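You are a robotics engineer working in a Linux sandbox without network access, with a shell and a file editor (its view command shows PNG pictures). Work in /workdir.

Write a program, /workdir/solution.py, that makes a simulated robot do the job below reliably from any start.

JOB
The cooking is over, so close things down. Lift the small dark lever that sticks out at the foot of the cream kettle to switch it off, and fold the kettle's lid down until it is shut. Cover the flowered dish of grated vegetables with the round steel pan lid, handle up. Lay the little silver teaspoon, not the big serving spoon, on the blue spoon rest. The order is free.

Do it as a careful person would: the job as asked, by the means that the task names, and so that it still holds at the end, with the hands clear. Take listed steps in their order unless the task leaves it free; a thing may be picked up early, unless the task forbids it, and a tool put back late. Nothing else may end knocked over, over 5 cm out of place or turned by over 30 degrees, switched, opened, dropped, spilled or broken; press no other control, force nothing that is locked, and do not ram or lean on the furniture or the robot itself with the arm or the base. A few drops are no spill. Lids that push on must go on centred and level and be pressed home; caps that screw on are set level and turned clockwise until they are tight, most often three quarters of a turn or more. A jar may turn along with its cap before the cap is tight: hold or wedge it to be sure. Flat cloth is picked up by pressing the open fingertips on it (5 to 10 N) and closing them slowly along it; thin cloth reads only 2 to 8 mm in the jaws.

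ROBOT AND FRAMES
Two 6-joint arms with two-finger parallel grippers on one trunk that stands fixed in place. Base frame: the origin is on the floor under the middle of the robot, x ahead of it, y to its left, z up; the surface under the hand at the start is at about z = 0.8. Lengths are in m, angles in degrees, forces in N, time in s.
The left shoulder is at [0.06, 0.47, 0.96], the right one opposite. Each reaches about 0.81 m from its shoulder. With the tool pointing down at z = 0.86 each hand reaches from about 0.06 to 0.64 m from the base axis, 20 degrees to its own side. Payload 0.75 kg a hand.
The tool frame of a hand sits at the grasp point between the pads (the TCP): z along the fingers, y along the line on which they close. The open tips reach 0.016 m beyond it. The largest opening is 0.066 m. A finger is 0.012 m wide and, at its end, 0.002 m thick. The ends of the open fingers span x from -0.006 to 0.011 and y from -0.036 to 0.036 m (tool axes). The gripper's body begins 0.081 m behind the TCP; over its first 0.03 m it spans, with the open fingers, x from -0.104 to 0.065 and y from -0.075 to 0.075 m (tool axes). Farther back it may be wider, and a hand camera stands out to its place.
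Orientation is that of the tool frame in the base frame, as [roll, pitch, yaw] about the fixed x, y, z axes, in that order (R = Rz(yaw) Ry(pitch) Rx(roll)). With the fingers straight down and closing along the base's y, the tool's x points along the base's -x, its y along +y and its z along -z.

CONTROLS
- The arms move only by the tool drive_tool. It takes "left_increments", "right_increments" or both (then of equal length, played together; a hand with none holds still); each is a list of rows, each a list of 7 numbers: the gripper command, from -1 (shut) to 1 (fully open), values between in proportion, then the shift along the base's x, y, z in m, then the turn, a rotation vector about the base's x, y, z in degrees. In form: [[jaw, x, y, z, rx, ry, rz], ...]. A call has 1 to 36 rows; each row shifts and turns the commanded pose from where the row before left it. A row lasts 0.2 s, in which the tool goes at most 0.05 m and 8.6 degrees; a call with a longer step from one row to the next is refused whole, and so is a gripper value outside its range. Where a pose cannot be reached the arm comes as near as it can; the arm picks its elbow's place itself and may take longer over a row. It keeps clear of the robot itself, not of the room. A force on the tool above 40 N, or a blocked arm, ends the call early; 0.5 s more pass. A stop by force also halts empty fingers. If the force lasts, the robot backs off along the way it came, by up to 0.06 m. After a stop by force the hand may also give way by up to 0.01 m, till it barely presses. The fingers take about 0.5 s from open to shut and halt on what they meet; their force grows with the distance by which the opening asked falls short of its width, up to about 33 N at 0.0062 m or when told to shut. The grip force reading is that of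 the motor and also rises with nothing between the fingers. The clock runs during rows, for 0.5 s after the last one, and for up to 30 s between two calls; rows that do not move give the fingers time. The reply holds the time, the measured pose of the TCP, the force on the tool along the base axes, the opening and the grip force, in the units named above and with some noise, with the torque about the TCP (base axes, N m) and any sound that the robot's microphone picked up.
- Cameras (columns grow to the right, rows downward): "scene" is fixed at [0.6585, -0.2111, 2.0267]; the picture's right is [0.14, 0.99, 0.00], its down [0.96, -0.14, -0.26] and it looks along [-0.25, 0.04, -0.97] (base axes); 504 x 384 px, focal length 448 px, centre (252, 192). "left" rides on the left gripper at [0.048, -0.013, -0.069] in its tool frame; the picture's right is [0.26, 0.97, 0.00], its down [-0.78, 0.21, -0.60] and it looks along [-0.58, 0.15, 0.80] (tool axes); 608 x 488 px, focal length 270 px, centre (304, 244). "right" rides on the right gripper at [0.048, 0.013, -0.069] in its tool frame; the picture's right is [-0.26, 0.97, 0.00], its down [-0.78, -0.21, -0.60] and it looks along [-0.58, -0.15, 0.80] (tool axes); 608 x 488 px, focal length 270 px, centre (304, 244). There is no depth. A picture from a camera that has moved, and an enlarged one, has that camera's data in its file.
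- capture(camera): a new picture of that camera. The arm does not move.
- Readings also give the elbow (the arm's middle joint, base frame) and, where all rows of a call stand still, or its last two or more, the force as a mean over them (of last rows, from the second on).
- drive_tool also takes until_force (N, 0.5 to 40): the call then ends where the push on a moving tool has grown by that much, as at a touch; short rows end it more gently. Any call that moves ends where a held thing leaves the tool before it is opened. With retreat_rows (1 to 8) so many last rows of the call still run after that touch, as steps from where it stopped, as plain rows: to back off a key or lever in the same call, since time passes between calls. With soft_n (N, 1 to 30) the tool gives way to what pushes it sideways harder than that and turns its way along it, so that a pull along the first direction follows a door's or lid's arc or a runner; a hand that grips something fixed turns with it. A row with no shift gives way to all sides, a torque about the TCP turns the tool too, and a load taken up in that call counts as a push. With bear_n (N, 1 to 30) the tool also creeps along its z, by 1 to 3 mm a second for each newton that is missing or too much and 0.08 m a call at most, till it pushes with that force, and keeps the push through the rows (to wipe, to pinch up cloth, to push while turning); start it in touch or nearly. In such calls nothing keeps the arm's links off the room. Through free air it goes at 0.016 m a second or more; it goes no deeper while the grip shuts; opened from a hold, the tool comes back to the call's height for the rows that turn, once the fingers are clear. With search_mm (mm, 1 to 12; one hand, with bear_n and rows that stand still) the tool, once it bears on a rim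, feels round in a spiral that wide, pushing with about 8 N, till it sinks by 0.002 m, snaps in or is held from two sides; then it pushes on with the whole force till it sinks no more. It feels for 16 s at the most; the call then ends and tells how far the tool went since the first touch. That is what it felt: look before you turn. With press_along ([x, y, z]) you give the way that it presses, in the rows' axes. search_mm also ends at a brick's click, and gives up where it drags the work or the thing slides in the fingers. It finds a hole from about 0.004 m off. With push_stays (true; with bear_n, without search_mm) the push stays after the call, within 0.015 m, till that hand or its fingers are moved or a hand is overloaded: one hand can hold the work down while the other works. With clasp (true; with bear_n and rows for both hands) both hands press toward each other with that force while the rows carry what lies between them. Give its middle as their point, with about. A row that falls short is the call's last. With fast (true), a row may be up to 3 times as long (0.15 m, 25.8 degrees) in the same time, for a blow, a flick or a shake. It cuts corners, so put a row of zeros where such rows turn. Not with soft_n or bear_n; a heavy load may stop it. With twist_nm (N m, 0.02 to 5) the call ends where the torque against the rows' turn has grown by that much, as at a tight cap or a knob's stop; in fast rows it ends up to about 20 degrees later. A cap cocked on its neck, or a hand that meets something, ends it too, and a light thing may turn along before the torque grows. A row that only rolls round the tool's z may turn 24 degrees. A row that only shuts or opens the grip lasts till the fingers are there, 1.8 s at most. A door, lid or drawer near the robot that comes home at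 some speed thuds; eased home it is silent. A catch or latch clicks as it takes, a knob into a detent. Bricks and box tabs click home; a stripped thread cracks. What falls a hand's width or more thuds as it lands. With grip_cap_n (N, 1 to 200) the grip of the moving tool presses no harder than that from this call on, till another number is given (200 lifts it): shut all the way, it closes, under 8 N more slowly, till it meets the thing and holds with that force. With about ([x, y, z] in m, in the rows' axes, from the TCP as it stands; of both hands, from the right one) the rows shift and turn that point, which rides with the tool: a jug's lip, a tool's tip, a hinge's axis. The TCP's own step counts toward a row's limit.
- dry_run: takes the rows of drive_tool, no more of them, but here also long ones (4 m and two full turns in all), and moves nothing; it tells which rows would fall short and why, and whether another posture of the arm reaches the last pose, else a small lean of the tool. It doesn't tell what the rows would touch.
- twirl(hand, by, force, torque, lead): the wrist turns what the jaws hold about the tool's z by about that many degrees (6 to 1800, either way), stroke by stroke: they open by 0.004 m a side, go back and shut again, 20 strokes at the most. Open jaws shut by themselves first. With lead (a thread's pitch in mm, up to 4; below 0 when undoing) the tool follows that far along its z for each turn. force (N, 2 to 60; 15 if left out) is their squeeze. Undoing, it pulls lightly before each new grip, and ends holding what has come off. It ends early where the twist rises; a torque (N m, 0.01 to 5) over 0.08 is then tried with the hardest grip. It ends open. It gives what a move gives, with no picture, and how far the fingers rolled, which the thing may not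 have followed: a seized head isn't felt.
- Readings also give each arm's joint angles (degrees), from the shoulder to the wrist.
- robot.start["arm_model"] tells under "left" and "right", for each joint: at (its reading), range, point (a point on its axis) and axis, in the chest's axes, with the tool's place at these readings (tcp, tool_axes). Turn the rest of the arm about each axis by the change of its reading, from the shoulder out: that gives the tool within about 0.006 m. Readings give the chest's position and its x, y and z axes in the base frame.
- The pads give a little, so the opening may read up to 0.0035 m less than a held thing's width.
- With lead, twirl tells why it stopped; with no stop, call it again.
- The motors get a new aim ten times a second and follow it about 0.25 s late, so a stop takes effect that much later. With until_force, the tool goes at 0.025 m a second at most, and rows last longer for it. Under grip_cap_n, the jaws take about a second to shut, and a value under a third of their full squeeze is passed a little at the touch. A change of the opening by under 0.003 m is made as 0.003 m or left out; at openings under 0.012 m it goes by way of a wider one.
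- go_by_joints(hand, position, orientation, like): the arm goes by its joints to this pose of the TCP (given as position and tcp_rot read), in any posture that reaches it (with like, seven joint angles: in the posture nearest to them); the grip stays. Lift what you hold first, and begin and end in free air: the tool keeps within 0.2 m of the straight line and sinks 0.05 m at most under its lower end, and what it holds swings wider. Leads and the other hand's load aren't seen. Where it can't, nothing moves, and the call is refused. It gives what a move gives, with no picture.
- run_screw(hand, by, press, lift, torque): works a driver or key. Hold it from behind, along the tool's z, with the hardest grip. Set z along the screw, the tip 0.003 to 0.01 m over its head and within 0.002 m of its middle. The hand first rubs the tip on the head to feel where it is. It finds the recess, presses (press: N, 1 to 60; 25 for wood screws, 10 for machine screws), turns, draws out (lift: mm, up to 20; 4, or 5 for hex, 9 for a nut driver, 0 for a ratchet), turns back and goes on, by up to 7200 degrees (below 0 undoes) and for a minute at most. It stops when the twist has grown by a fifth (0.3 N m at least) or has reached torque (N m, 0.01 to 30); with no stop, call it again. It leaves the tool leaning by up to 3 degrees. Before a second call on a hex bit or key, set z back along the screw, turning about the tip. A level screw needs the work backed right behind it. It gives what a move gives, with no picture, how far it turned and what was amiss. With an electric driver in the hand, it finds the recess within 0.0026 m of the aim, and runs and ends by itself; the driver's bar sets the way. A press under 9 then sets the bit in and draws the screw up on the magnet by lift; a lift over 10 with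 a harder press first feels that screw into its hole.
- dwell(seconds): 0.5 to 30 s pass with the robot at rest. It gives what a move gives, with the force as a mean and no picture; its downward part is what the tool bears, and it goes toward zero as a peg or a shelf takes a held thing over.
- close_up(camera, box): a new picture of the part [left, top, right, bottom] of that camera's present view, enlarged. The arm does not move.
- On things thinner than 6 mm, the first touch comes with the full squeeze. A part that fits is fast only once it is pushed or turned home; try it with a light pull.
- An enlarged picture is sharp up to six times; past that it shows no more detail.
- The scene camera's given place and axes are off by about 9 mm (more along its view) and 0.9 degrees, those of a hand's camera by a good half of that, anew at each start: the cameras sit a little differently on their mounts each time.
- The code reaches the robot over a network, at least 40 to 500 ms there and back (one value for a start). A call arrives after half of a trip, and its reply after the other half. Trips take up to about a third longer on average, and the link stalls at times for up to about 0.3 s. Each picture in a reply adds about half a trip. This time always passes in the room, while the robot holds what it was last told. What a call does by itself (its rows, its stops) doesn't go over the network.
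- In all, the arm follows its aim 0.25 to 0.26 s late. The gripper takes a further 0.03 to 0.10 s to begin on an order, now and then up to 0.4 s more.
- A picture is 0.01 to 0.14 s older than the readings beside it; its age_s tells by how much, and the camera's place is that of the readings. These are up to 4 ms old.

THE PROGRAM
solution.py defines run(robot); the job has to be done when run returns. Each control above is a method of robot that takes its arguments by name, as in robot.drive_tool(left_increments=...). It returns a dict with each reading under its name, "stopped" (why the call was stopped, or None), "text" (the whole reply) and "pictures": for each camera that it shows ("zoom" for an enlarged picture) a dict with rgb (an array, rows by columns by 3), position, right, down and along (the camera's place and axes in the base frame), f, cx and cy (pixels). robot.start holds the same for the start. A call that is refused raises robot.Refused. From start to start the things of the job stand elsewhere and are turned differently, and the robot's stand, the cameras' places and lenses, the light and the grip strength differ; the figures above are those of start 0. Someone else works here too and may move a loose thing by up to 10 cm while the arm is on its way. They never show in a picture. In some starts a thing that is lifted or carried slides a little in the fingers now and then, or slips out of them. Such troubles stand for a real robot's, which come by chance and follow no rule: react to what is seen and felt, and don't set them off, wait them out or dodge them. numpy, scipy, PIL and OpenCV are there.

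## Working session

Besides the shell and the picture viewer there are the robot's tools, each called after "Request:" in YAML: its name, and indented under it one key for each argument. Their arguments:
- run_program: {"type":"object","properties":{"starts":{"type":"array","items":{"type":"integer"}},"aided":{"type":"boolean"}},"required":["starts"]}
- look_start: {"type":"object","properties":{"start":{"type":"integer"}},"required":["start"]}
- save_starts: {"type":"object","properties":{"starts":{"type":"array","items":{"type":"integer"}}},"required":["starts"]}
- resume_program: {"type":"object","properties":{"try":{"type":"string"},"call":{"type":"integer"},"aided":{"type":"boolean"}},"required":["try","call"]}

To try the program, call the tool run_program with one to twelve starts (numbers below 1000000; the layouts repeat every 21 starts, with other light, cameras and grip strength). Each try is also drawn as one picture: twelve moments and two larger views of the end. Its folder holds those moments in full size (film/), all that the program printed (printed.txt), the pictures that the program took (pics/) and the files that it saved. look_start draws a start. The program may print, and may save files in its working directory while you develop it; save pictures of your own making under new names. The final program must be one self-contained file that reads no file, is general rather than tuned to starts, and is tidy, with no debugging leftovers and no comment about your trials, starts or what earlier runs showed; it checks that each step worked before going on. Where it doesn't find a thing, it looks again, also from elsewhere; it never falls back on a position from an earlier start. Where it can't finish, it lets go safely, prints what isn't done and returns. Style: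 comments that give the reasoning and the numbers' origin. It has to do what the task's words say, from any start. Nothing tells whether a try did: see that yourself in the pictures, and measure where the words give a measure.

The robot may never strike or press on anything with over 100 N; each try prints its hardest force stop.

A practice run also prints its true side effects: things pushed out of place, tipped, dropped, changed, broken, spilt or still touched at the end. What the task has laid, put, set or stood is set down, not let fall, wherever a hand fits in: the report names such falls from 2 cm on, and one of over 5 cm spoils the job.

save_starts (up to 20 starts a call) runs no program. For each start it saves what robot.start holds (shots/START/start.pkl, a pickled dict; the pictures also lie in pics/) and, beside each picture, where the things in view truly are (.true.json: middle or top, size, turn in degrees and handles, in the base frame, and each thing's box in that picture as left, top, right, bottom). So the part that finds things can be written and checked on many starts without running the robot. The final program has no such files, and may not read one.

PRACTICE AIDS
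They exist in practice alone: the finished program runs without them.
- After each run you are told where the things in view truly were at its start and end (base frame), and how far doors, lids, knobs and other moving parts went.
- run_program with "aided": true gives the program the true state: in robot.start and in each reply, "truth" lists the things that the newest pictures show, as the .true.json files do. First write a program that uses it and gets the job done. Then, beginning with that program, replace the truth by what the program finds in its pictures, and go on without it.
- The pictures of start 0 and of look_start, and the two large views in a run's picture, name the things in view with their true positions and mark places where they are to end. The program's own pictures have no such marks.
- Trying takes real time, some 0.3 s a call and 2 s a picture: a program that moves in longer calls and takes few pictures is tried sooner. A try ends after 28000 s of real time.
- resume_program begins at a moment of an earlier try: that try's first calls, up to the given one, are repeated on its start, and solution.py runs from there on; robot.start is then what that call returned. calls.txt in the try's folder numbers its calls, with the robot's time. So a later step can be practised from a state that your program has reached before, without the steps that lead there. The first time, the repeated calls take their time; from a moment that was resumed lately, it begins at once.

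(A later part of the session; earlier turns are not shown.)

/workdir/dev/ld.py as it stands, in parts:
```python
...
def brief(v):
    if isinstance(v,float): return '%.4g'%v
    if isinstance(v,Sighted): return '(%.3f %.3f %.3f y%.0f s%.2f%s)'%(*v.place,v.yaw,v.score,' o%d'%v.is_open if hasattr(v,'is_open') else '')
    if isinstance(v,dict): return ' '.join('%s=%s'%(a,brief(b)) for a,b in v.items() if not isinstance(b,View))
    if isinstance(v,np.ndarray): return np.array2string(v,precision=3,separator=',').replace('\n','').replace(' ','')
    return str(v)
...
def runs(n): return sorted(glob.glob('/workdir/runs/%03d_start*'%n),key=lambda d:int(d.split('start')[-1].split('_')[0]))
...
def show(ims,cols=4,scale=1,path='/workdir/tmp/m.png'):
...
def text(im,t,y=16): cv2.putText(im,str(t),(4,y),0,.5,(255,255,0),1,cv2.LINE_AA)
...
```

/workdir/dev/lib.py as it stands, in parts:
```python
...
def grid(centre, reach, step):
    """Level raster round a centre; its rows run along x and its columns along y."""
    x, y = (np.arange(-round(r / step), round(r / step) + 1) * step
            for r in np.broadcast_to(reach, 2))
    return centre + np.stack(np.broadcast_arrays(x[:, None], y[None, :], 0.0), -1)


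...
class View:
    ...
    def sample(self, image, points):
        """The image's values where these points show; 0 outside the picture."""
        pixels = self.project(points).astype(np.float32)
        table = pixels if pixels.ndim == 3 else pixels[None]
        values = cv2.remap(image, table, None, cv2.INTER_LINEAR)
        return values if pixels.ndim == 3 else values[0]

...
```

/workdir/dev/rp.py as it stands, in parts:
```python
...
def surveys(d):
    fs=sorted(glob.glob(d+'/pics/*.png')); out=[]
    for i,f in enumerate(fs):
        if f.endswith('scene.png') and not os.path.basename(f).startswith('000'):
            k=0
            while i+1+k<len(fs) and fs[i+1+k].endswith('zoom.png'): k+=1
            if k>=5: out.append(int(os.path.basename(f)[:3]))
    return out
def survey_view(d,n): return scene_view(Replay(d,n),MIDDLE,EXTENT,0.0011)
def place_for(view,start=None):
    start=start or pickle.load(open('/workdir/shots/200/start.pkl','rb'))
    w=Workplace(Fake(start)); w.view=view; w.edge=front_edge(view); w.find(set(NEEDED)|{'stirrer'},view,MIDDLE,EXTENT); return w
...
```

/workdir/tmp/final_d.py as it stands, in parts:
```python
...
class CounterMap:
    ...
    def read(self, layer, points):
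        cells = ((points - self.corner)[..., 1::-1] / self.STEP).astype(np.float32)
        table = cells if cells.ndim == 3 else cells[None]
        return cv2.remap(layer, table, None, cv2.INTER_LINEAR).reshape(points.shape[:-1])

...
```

Request:
run_program:
  starts: [1053,1054,1055,1056,1057,1058,1059,1060,1061,1062]

```text
start 1053: the program ran to its end; ended at 233 s after 137 calls; force stops 0; side effects: none; picture: runs/042_start1053/film.png
truly, at the start (base frame, m): kettle switch middle [0.394, -0.025, 0.829], turned to 14.0 degrees (shut 0.0, open 14.0); kettle lid middle [0.491, -0.023, 1.072], turned to 81.7 degrees (shut 0.0, open 82.0); steel pan lid middle [0.71, -0.182, 0.817], turned -90.0 degrees; flowered bowl middle [0.51, -0.2, 0.825], turned -90.0 degrees; teaspoon middle [0.314, -0.176, 0.807], turned -99.0 degrees; spoon rest middle [0.422, -0.421, 0.814], turned 79.0 degrees; place mat middle [0.412, 0.555, 0.803], turned -90.0 degrees
truly, at the end (base frame, m): kettle switch middle [0.397, -0.022, 0.838], turned to 0.0 degrees (shut 0.0, open 14.0); kettle lid middle [0.495, 0.029, 1.015], turned to -0.0 degrees (shut 0.0, open 82.0); steel pan lid middle [0.509, -0.2, 0.862], turned -44.0 degrees; flowered bowl middle [0.51, -0.2, 0.825], turned -90.0 degrees; teaspoon middle [0.429, -0.415, 0.817], turned 79.0 degrees; spoon rest middle [0.422, -0.421, 0.814], turned 79.0 degrees; place mat middle [0.412, 0.555, 0.803], turned -90.0 degrees
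truly, parts that move: kettle switch turns from 0 (shut) to 14 (open) degrees: 14 at the start, 0 to 14 on the way, 0 at the end; kettle lid turns from 0 (shut) to 82 (open) degrees: 81.7 at the start, -0 to 81.9 on the way, -0 at the end; small plate knob turns from 0 (shut) to -250 (open) degrees: -0 at the start, -0 to -0 on the way, -0 at the end

start 1054: the program ran to its end; ended at 247 s after 136 calls; force stops 0; side effects: none; picture: runs/042_start1054/film.png
truly, at the start (base frame, m): kettle switch middle [0.344, 0.025, 0.829], turned to 14.0 degrees (shut 0.0, open 14.0); kettle lid middle [0.441, 0.027, 1.072], turned to 81.7 degrees (shut 0.0, open 82.0); steel pan lid middle [0.66, -0.132, 0.817], turned -90.0 degrees; flowered bowl middle [0.46, -0.15, 0.825], turned -90.0 degrees; teaspoon middle [0.25, -0.14, 0.807], turned -102.0 degrees; spoon rest middle [0.388, -0.375, 0.814], turned 78.0 degrees; kettle middle [0.44, 0.049, 0.914], turned -90.0 degrees; place mat middle [0.362, 0.605, 0.803], turned -90.0 degrees
truly, at the end (base frame, m): kettle switch middle [0.347, 0.028, 0.838], turned to 0.0 degrees (shut 0.0, open 14.0); kettle lid middle [0.444, 0.079, 1.015], turned to -0.0 degrees (shut 0.0, open 82.0); steel pan lid middle [0.458, -0.15, 0.862], turned -86.0 degrees; flowered bowl middle [0.46, -0.15, 0.825], turned -90.0 degrees; teaspoon middle [0.395, -0.367, 0.817], turned 78.0 degrees; spoon rest middle [0.388, -0.375, 0.814], turned 78.0 degrees; place mat middle [0.362, 0.605, 0.803], turned -90.0 degrees
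truly, parts that move: kettle switch turns from 0 (shut) to 14 (open) degrees: 14 at the start, -0 to 14 on the way, 0 at the end; kettle lid turns from 0 (shut) to 82 (open) degrees: 81.7 at the start, -0 to 81.8 on the way, -0 at the end; small plate knob turns from 0 (shut) to -250 (open) degrees: -0 at the start, -0 to -0 on the way, -0 at the end; large plate knob turns from 0 (shut) to -250 (open) degrees: -0 at the start, -0 to -0 on the way, -0 at the end

start 1055: the program ran to its end; ended at 223 s after 116 calls; force stops 0; side effects: none; picture: runs/042_start1055/film.png
truly, at the start (base frame, m): kettle switch middle [0.344, 0.025, 0.829], turned to 14.0 degrees (shut 0.0, open 14.0); kettle lid middle [0.441, 0.027, 1.072], turned to 81.7 degrees (shut 0.0, open 82.0); steel pan lid middle [0.66, -0.132, 0.817], turned -90.0 degrees; flowered bowl middle [0.46, -0.15, 0.825], turned -90.0 degrees; teaspoon middle [0.247, -0.137, 0.807], turned -82.0 degrees; spoon rest middle [0.33, -0.399, 0.814], turned 122.0 degrees; place mat middle [0.362, 0.605, 0.803], turned -90.0 degrees; kettle middle [0.44, 0.049, 0.914], turned -90.0 degrees
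truly, at the end (base frame, m): kettle switch middle [0.348, 0.024, 0.838], turned to 0.0 degrees (shut 0.0, open 14.0); kettle lid middle [0.444, 0.077, 1.015], turned to -0.0 degrees (shut 0.0, open 82.0); steel pan lid middle [0.46, -0.15, 0.862], turned -68.0 degrees; flowered bowl middle [0.46, -0.15, 0.825], turned -90.0 degrees; teaspoon middle [0.332, -0.39, 0.817], turned 121.0 degrees; spoon rest middle [0.33, -0.399, 0.814], turned 122.0 degrees; place mat middle [0.362, 0.605, 0.803], turned -90.0 degrees
truly, parts that move: kettle switch turns from 0 (shut) to 14 (open) degrees: 14 at the start, -0 to 14 on the way, 0 at the end; kettle lid turns from 0 (shut) to 82 (open) degrees: 81.7 at the start, -0 to 81.9 on the way, -0 at the end; small plate knob turns from 0 (shut) to -250 (open) degrees: -0 at the start, -0 to -0 on the way, -0 at the end

start 1056: the program ran to its end; ended at 250 s after 132 calls; force stops 0; side effects: none; picture: runs/042_start1056/film.png
truly, at the start (base frame, m): kettle switch middle [0.344, 0.025, 0.829], turned to 14.0 degrees (shut 0.0, open 14.0); kettle lid middle [0.441, 0.027, 1.072], turned to 81.7 degrees (shut 0.0, open 82.0); steel pan lid middle [0.66, -0.132, 0.817], turned -90.0 degrees; flowered bowl middle [0.46, -0.15, 0.825], turned -90.0 degrees; teaspoon middle [0.275, -0.126, 0.807], turned 63.0 degrees; spoon rest middle [0.329, -0.426, 0.814], turned 70.0 degrees; kettle middle [0.44, 0.048, 0.914], turned -90.0 degrees; place mat middle [0.362, 0.605, 0.803], turned -90.0 degrees
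truly, at the end (base frame, m): kettle switch middle [0.345, 0.027, 0.838], turned to 0.0 degrees (shut 0.0, open 14.0); kettle lid middle [0.443, 0.078, 1.015], turned to -0.0 degrees (shut 0.0, open 82.0); steel pan lid middle [0.459, -0.15, 0.862], turned -66.0 degrees; flowered bowl middle [0.46, -0.15, 0.825], turned -90.0 degrees; teaspoon middle [0.34, -0.411, 0.818], turned 70.0 degrees; spoon rest middle [0.329, -0.426, 0.814], turned 70.0 degrees; place mat middle [0.362, 0.605, 0.803], turned -90.0 degrees
truly, parts that move: kettle switch turns from 0 (shut) to 14 (open) degrees: 14 at the start, -0 to 14 on the way, 0 at the end; kettle lid turns from 0 (shut) to 82 (open) degrees: 81.7 at the start, -0 to 81.9 on the way, -0 at the end; small plate knob turns from 0 (shut) to -250 (open) degrees: -0 at the start, -0 to -0 on the way, -0 at the end
the teaspoon on the rest: stopped in row 12 (right hand): the held thing left the tool

start 1057: the program ran to its end; ended at 252 s after 122 calls; force stops 0; side effects: none; picture: runs/042_start1057/film.png
truly, at the start (base frame, m): kettle switch middle [0.344, 0.025, 0.829], turned to 14.0 degrees (shut 0.0, open 14.0); kettle lid middle [0.441, 0.027, 1.072], turned to 81.7 degrees (shut 0.0, open 82.0); steel pan lid middle [0.66, -0.132, 0.817], turned -90.0 degrees; flowered bowl middle [0.46, -0.15, 0.825], turned -90.0 degrees; teaspoon middle [0.322, -0.102, 0.807], turned 70.0 degrees; spoon rest middle [0.352, -0.365, 0.814], turned 51.0 degrees; kettle middle [0.44, 0.049, 0.914], turned -90.0 degrees; place mat middle [0.362, 0.605, 0.803], turned -90.0 degrees
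truly, at the end (base frame, m): kettle switch middle [0.349, 0.025, 0.838], turned to 0.0 degrees (shut 0.0, open 14.0); kettle lid middle [0.445, 0.078, 1.015], turned to -0.0 degrees (shut 0.0, open 82.0); steel pan lid middle [0.459, -0.149, 0.862], turned -69.0 degrees; flowered bowl middle [0.46, -0.15, 0.825], turned -90.0 degrees; teaspoon middle [0.355, -0.367, 0.817], turned 51.0 degrees; spoon rest middle [0.352, -0.365, 0.814], turned 51.0 degrees; place mat middle [0.362, 0.605, 0.803], turned -90.0 degrees
truly, parts that move: kettle switch turns from 0 (shut) to 14 (open) degrees: 14 at the start, -0 to 14 on the way, 0 at the end; kettle lid turns from 0 (shut) to 82 (open) degrees: 81.7 at the start, -0 to 81.9 on the way, -0 at the end; small plate knob turns from 0 (shut) to -250 (open) degrees: -0 at the start, -0 to -0 on the way, -0 at the end; large plate knob turns from 0 (shut) to -250 (open) degrees: -0 at the start, -0 to -0 on the way, -0 at the end

start 1058: the program ran to its end; ended at 223 s after 117 calls; force stops 0; side effects: none; picture: runs/042_start1058/film.png
truly, at the start (base frame, m): kettle switch middle [0.344, 0.025, 0.829], turned to 14.0 degrees (shut 0.0, open 14.0); kettle lid middle [0.441, 0.027, 1.072], turned to 81.7 degrees (shut 0.0, open 82.0); steel pan lid middle [0.66, -0.132, 0.817], turned -90.0 degrees; flowered bowl middle [0.46, -0.15, 0.825], turned -90.0 degrees; teaspoon middle [0.307, -0.111, 0.807], turned -122.0 degrees; spoon rest middle [0.358, -0.349, 0.814], turned -8.0 degrees; place mat middle [0.362, 0.605, 0.803], turned -90.0 degrees; kettle middle [0.44, 0.049, 0.914], turned -90.0 degrees
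truly, at the end (base frame, m): kettle switch middle [0.346, 0.029, 0.838], turned to 0.0 degrees (shut 0.0, open 14.0); kettle lid middle [0.444, 0.079, 1.015], turned to -0.0 degrees (shut 0.0, open 82.0); steel pan lid middle [0.461, -0.149, 0.862], turned -86.0 degrees; flowered bowl middle [0.46, -0.15, 0.825], turned -90.0 degrees; teaspoon middle [0.365, -0.358, 0.817], turned -9.0 degrees; spoon rest middle [0.358, -0.349, 0.814], turned -8.0 degrees; place mat middle [0.362, 0.605, 0.803], turned -90.0 degrees
truly, parts that move: kettle switch turns from 0 (shut) to 14 (open) degrees: 14 at the start, 0 to 14 on the way, 0 at the end; kettle lid turns from 0 (shut) to 82 (open) degrees: 81.7 at the start, -0 to 81.8 on the way, -0 at the end; small plate knob turns from 0 (shut) to -250 (open) degrees: -0 at the start, -0 to -0 on the way, -0 at the end; large plate knob turns from 0 (shut) to -250 (open) degrees: -0 at the start, -0 to -0 on the way, -0 at the end

start 1059: the program ran to its end; ended at 193 s after 103 calls; force stops 0; side effects: none; picture: runs/042_start1059/film.png
truly, at the start (base frame, m): kettle switch middle [0.344, 0.075, 0.829], turned to 14.0 degrees (shut 0.0, open 14.0); kettle lid middle [0.441, 0.077, 1.072], turned to 81.7 degrees (shut 0.0, open 82.0); steel pan lid middle [0.66, -0.082, 0.817], turned -90.0 degrees; flowered bowl middle [0.46, -0.1, 0.825], turned -90.0 degrees; teaspoon middle [0.246, -0.001, 0.807], turned 95.0 degrees; spoon rest middle [0.351, -0.258, 0.814], turned 177.0 degrees; kettle middle [0.44, 0.099, 0.914], turned -90.0 degrees; kettle base middle [0.44, 0.13, 0.811], turned -90.0 degrees
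truly, at the end (base frame, m): kettle switch middle [0.347, 0.077, 0.838], turned to 0.0 degrees (shut 0.0, open 14.0); kettle lid middle [0.445, 0.129, 1.015], turned to -0.0 degrees (shut 0.0, open 82.0); steel pan lid middle [0.459, -0.101, 0.862], turned -67.0 degrees; flowered bowl middle [0.46, -0.1, 0.825], turned -90.0 degrees; teaspoon middle [0.342, -0.251, 0.817], turned 177.0 degrees; spoon rest middle [0.351, -0.258, 0.814], turned 177.0 degrees; kettle middle [0.444, 0.101, 0.914], turned -90.0 degrees; kettle base middle [0.44, 0.13, 0.811], turned -90.0 degrees
truly, parts that move: kettle switch turns from 0 (shut) to 14 (open) degrees: 14 at the start, 0 to 14 on the way, 0 at the end; kettle lid turns from 0 (shut) to 82 (open) degrees: 81.7 at the start, -0 to 81.9 on the way, -0 at the end; small plate knob turns from 0 (shut) to -250 (open) degrees: -0 at the start, -0 to -0 on the way, -0 at the end; large plate knob turns from 0 (shut) to -250 (open) degrees: -0 at the start, -0 to -0 on the way, -0 at the end

start 1060: the program ran to its end; ended at 240 s after 129 calls; force stops 0; side effects: none; picture: runs/042_start1060/film.png
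truly, at the start (base frame, m): kettle switch middle [0.344, -0.025, 0.829], turned to 14.0 degrees (shut 0.0, open 14.0); kettle lid middle [0.441, -0.023, 1.072], turned to 81.7 degrees (shut 0.0, open 82.0); steel pan lid middle [0.66, -0.182, 0.817], turned -90.0 degrees; flowered bowl middle [0.46, -0.2, 0.825], turned -90.0 degrees; teaspoon middle [0.281, -0.242, 0.807], turned 142.0 degrees; spoon rest middle [0.335, -0.409, 0.814], turned -171.0 degrees; place mat middle [0.362, 0.555, 0.803], turned -90.0 degrees
truly, at the end (base frame, m): kettle switch middle [0.348, -0.023, 0.838], turned to 0.0 degrees (shut 0.0, open 14.0); kettle lid middle [0.446, 0.028, 1.015], turned to -0.0 degrees (shut 0.0, open 82.0); steel pan lid middle [0.46, -0.199, 0.862], turned -68.0 degrees; flowered bowl middle [0.46, -0.2, 0.825], turned -90.0 degrees; teaspoon middle [0.323, -0.403, 0.817], turned -172.0 degrees; spoon rest middle [0.335, -0.409, 0.814], turned -171.0 degrees; place mat middle [0.362, 0.555, 0.803], turned -90.0 degrees
truly, parts that move: kettle switch turns from 0 (shut) to 14 (open) degrees: 14 at the start, -0 to 14 on the way, 0 at the end; kettle lid turns from 0 (shut) to 82 (open) degrees: 81.7 at the start, -0 to 81.9 on the way, -0 at the end; small plate knob turns from 0 (shut) to -250 (open) degrees: -0 at the start, -0 to -0 on the way, -0 at the end; large plate knob turns from 0 (shut) to -250 (open) degrees: -0 at the start, -0 to -0 on the way, -0 at the end
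the dish covered: the hand finds no room

start 1061: the program ran to its end; ended at 227 s after 134 calls; force stops 0; side effects: none; picture: runs/042_start1061/film.png
truly, at the start (base frame, m): kettle switch middle [0.394, -0.025, 0.829], turned to 14.0 degrees (shut 0.0, open 14.0); kettle lid middle [0.491, -0.023, 1.072], turned to 81.7 degrees (shut 0.0, open 82.0); steel pan lid middle [0.71, -0.182, 0.817], turned -90.0 degrees; flowered bowl middle [0.51, -0.2, 0.825], turned -90.0 degrees; teaspoon middle [0.331, -0.186, 0.807], turned 152.0 degrees; spoon rest middle [0.334, -0.374, 0.814], turned -95.0 degrees; place mat middle [0.412, 0.555, 0.803], turned -90.0 degrees; kettle middle [0.49, -0.001, 0.914], turned -90.0 degrees
truly, at the end (base frame, m): kettle switch middle [0.395, -0.022, 0.838], turned to 0.0 degrees (shut 0.0, open 14.0); kettle lid middle [0.493, 0.028, 1.015], turned to -0.0 degrees (shut 0.0, open 82.0); steel pan lid middle [0.511, -0.2, 0.862], turned -87.0 degrees; flowered bowl middle [0.51, -0.2, 0.825], turned -90.0 degrees; teaspoon middle [0.325, -0.377, 0.817], turned -98.0 degrees; spoon rest middle [0.334, -0.374, 0.814], turned -95.0 degrees; place mat middle [0.412, 0.555, 0.803], turned -90.0 degrees
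truly, parts that move: kettle switch turns from 0 (shut) to 14 (open) degrees: 14 at the start, -0 to 14 on the way, 0 at the end; kettle lid turns from 0 (shut) to 82 (open) degrees: 81.7 at the start, -0 to 81.9 on the way, -0 at the end; small plate knob turns from 0 (shut) to -250 (open) degrees: -0 at the start, -0 to -0 on the way, -0 at the end
the teaspoon on the rest: the spoon is no longer where it was

start 1062: the program ran to its end; ended at 210 s after 119 calls; force stops 0; side effects: none; picture: runs/042_start1062/film.png
truly, at the start (base frame, m): kettle switch middle [0.344, 0.025, 0.829], turned to 14.0 degrees (shut 0.0, open 14.0); kettle lid middle [0.441, 0.027, 1.072], turned to 81.7 degrees (shut 0.0, open 82.0); steel pan lid middle [0.66, -0.132, 0.817], turned -90.0 degrees; flowered bowl middle [0.46, -0.15, 0.825], turned -90.0 degrees; teaspoon middle [0.319, -0.138, 0.807], turned -78.0 degrees; spoon rest middle [0.393, -0.424, 0.814], turned -77.0 degrees; place mat middle [0.362, 0.605, 0.803], turned -90.0 degrees
truly, at the end (base frame, m): kettle switch middle [0.348, 0.028, 0.838], turned to 0.0 degrees (shut 0.0, open 14.0); kettle lid middle [0.445, 0.079, 1.015], turned to -0.0 degrees (shut 0.0, open 82.0); steel pan lid middle [0.46, -0.15, 0.862], turned -69.0 degrees; flowered bowl middle [0.46, -0.15, 0.825], turned -90.0 degrees; teaspoon middle [0.39, -0.437, 0.818], turned -78.0 degrees; spoon rest middle [0.393, -0.424, 0.814], turned -77.0 degrees; place mat middle [0.362, 0.605, 0.803], turned -90.0 degrees
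truly, parts that move: kettle switch turns from 0 (shut) to 14 (open) degrees: 14 at the start, -0 to 14 on the way, 0 at the end; kettle lid turns from 0 (shut) to 82 (open) degrees: 81.7 at the start, -0 to 81.9 on the way, -0 at the end; small plate knob turns from 0 (shut) to -250 (open) degrees: -0 at the start, -0 to -0 on the way, -0 at the end
```

```bash
cd /workdir; cat > tmp/v8.py <<'E'
import sys; sys.path.insert(0,'/workdir/dev')
from rp import *
ims=[]
for d in runs(41)+runs(42):
    v=survey_view(d,surveys(d)[-1])
    g=grid(np.array([0.42,-0.16,0.84]),(0.2,0.4),0.002)
    im=np.clip(np.dstack([v.sample(v.rgb[...,c],g) for c in range(3)]),0,255).astype(np.uint8).copy()
    text(im,d[-4:]); ims.append(im)
show(ims,4,1)
d='runs/042_start1060'
for n in surveys(d):
    v=survey_view(d,n); w=place_for(v); print(n,{k:brief(t) for k,t in w.things.items()})
E
python3 tmp/v8.py; tail -75 runs/042_start1060/calls.txt | grep -v close_up | tr '\n' ';'
```

```text
55 99.3 s drive_tool;56 100.9 s drive_tool;57 101.0 s capture;58 107.6 s drive_tool;59 107.8 s capture;66 118.9 s drive_tool;67 124.5 s drive_tool;68 125.6 s drive_tool;69 125.8 s capture;72 131.2 s drive_tool;73 132.9 s drive_tool;74 136.8 s drive_tool;75 140.3 s drive_tool;76 146.7 s drive_tool;77 146.8 s capture;84 162.7 s drive_tool;85 162.9 s capture;86 165.1 s drive_tool;87 170.2 s drive_tool;88 174.8 s drive_tool;89 175.0 s capture;96 188.9 s drive_tool;97 189.1 s capture;98 190.9 s drive_tool;99 196.8 s drive_tool;100 197.9 s drive_tool;101 198.1 s capture;102 200.2 s drive_tool;103 201.3 s drive_tool;104 202.4 s drive_tool;105 202.6 s capture;106 204.2 s drive_tool;107 204.4 s capture;108 205.8 s drive_tool;109 208.2 s drive_tool;110 210.3 s drive_tool;111 213.7 s drive_tool;112 214.7 s drive_tool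;113 214.9 s capture;118 218.6 s drive_tool;119 219.9 s drive_tool;120 221.6 s drive_tool;121 226.6 s drive_tool;122 226.8 s capture;129 239.7 s drive_tool;Traceback (most recent call last):
  File "/workdir/tmp/v8.py", line 5, in <module>
    v=survey_view(d,surveys(d)[-1])
                    ~~~~~~~~~~^^^^
IndexError: list index out of range
```

View /workdir/tmp/m.png

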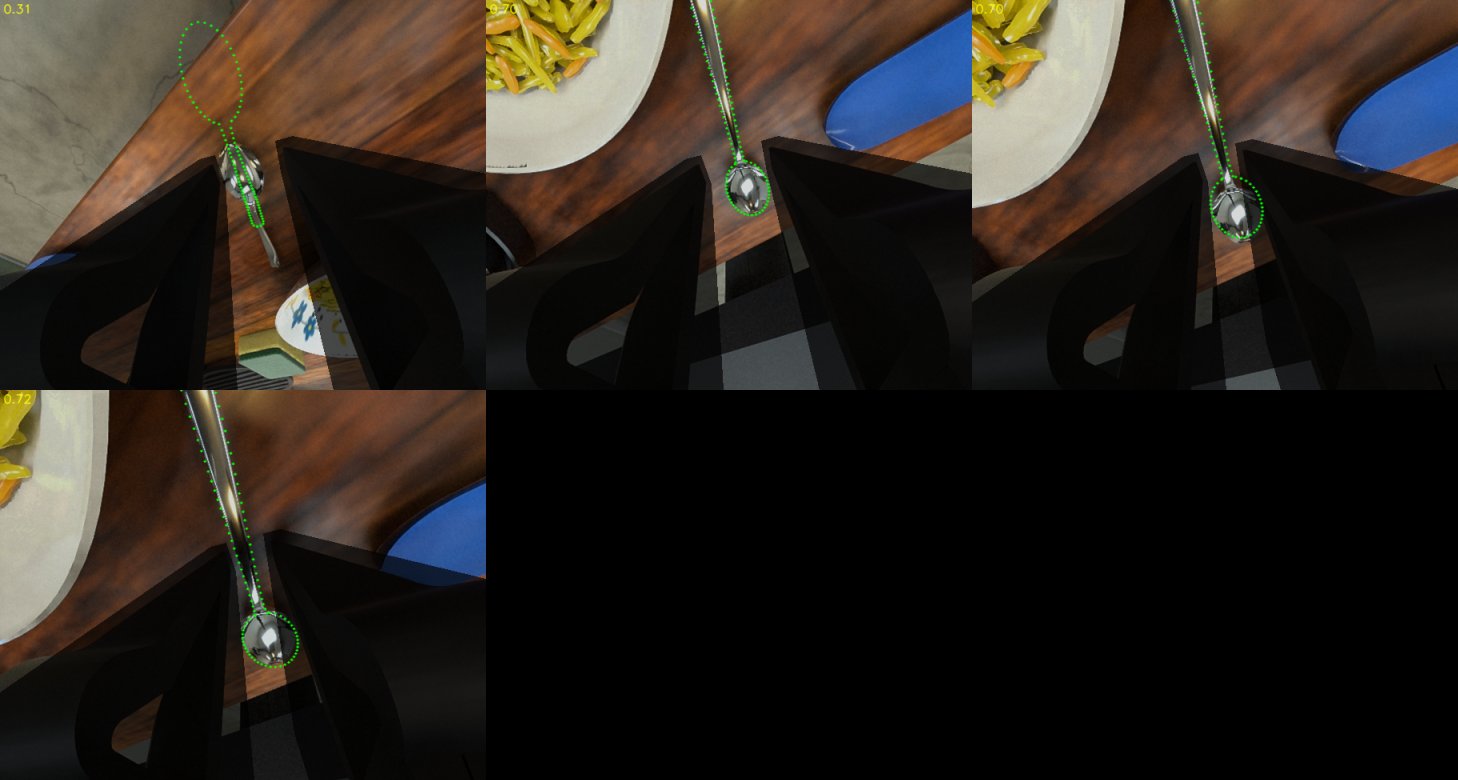

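View /workdir/runs/042_start1060/film.png

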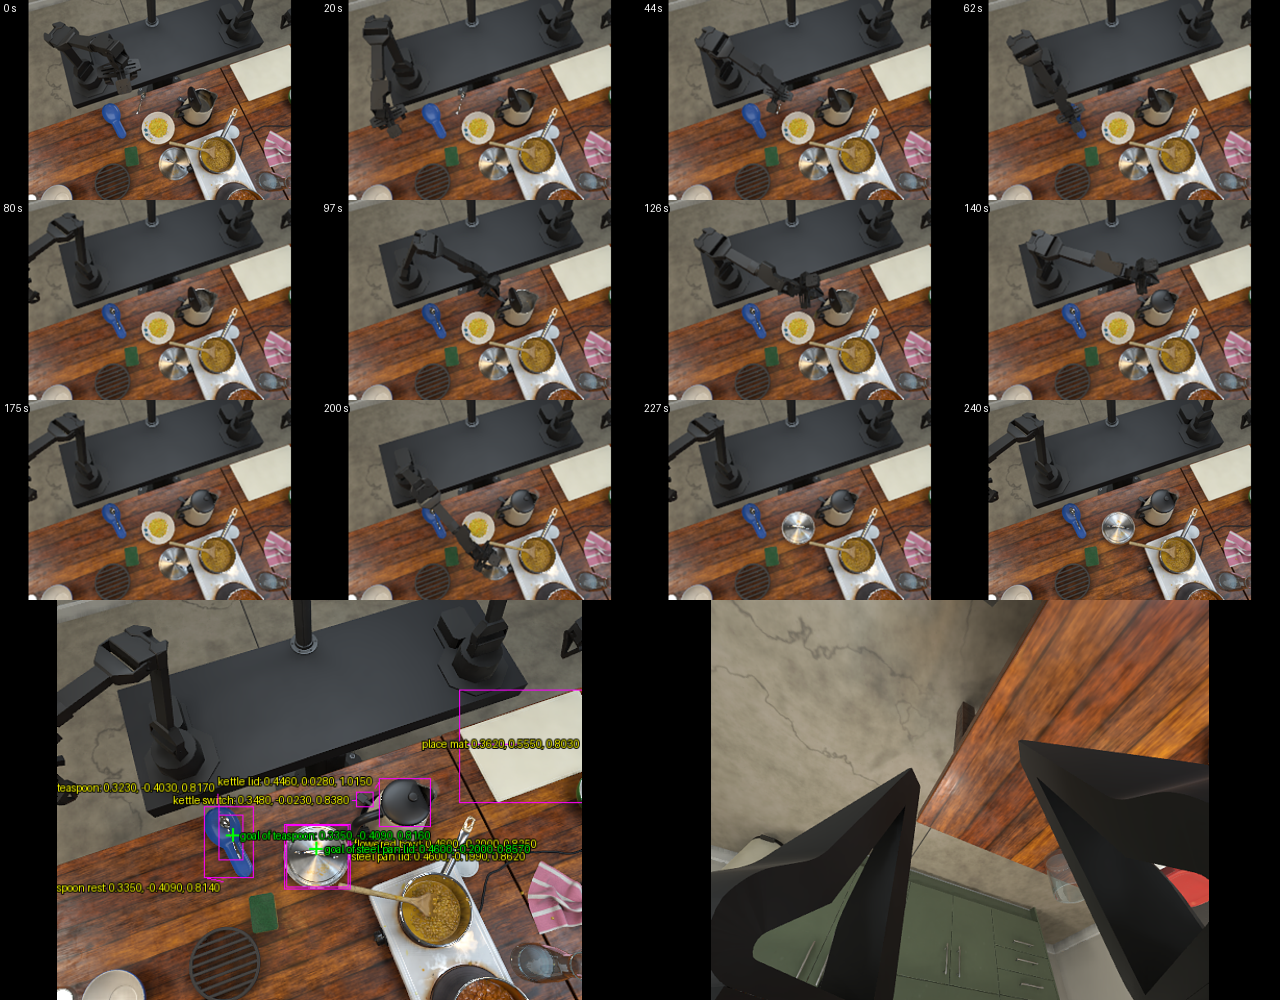

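```bash
cd /workdir && md5sum solution.py tmp/final_d.py && python3 -c "import ast;ast.parse(open('solution.py').read());print('parses')" && wc -l solution.py && grep -nE "open\(|pickle|np\.load|imread|imwrite|truth|DEV" solution.py | head; ls runs | tail -25
```

```text
78151e6bedaa2a4f017cf6888c98bb34  solution.py
78151e6bedaa2a4f017cf6888c98bb34  tmp/final_d.py
parses
2032 solution.py
038_start1039
038_start1040
038_start1041
040_start1040
041_start1042
041_start1043
041_start1044
041_start1045
041_start1046
041_start1047
041_start1048
041_start1049
041_start1050
041_start1051
041_start1052
042_start1053
042_start1054
042_start1055
042_start1056
042_start1057
042_start1058
042_start1059
042_start1060
042_start1061
042_start1062
```

```bash
cd /workdir && for d in runs/041_* runs/042_*; do echo "== $d"; cat $d/printed.txt | head -20; done
```

```text
== runs/041_start1042
== runs/041_start1043
the dish covered: stopped in row 4 (right hand): the held thing left the tool
== runs/041_start1044
== runs/041_start1045
the teaspoon on the rest: the spoon is no longer where it was
== runs/041_start1046
== runs/041_start1047
== runs/041_start1048
== runs/041_start1049
== runs/041_start1050
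the teaspoon on the rest: the spoon is no longer where it was
== runs/041_start1051
the teaspoon on the rest: the spoon is no longer where it was
== runs/041_start1052
== runs/042_start1053
== runs/042_start1054
== runs/042_start1055
== runs/042_start1056
the teaspoon on the rest: stopped in row 12 (right hand): the held thing left the tool
== runs/042_start1057
== runs/042_start1058
== runs/042_start1059
== runs/042_start1060
the dish covered: the hand finds no room
== runs/042_start1061
the teaspoon on the rest: the spoon is no longer where it was
== runs/042_start1062
```

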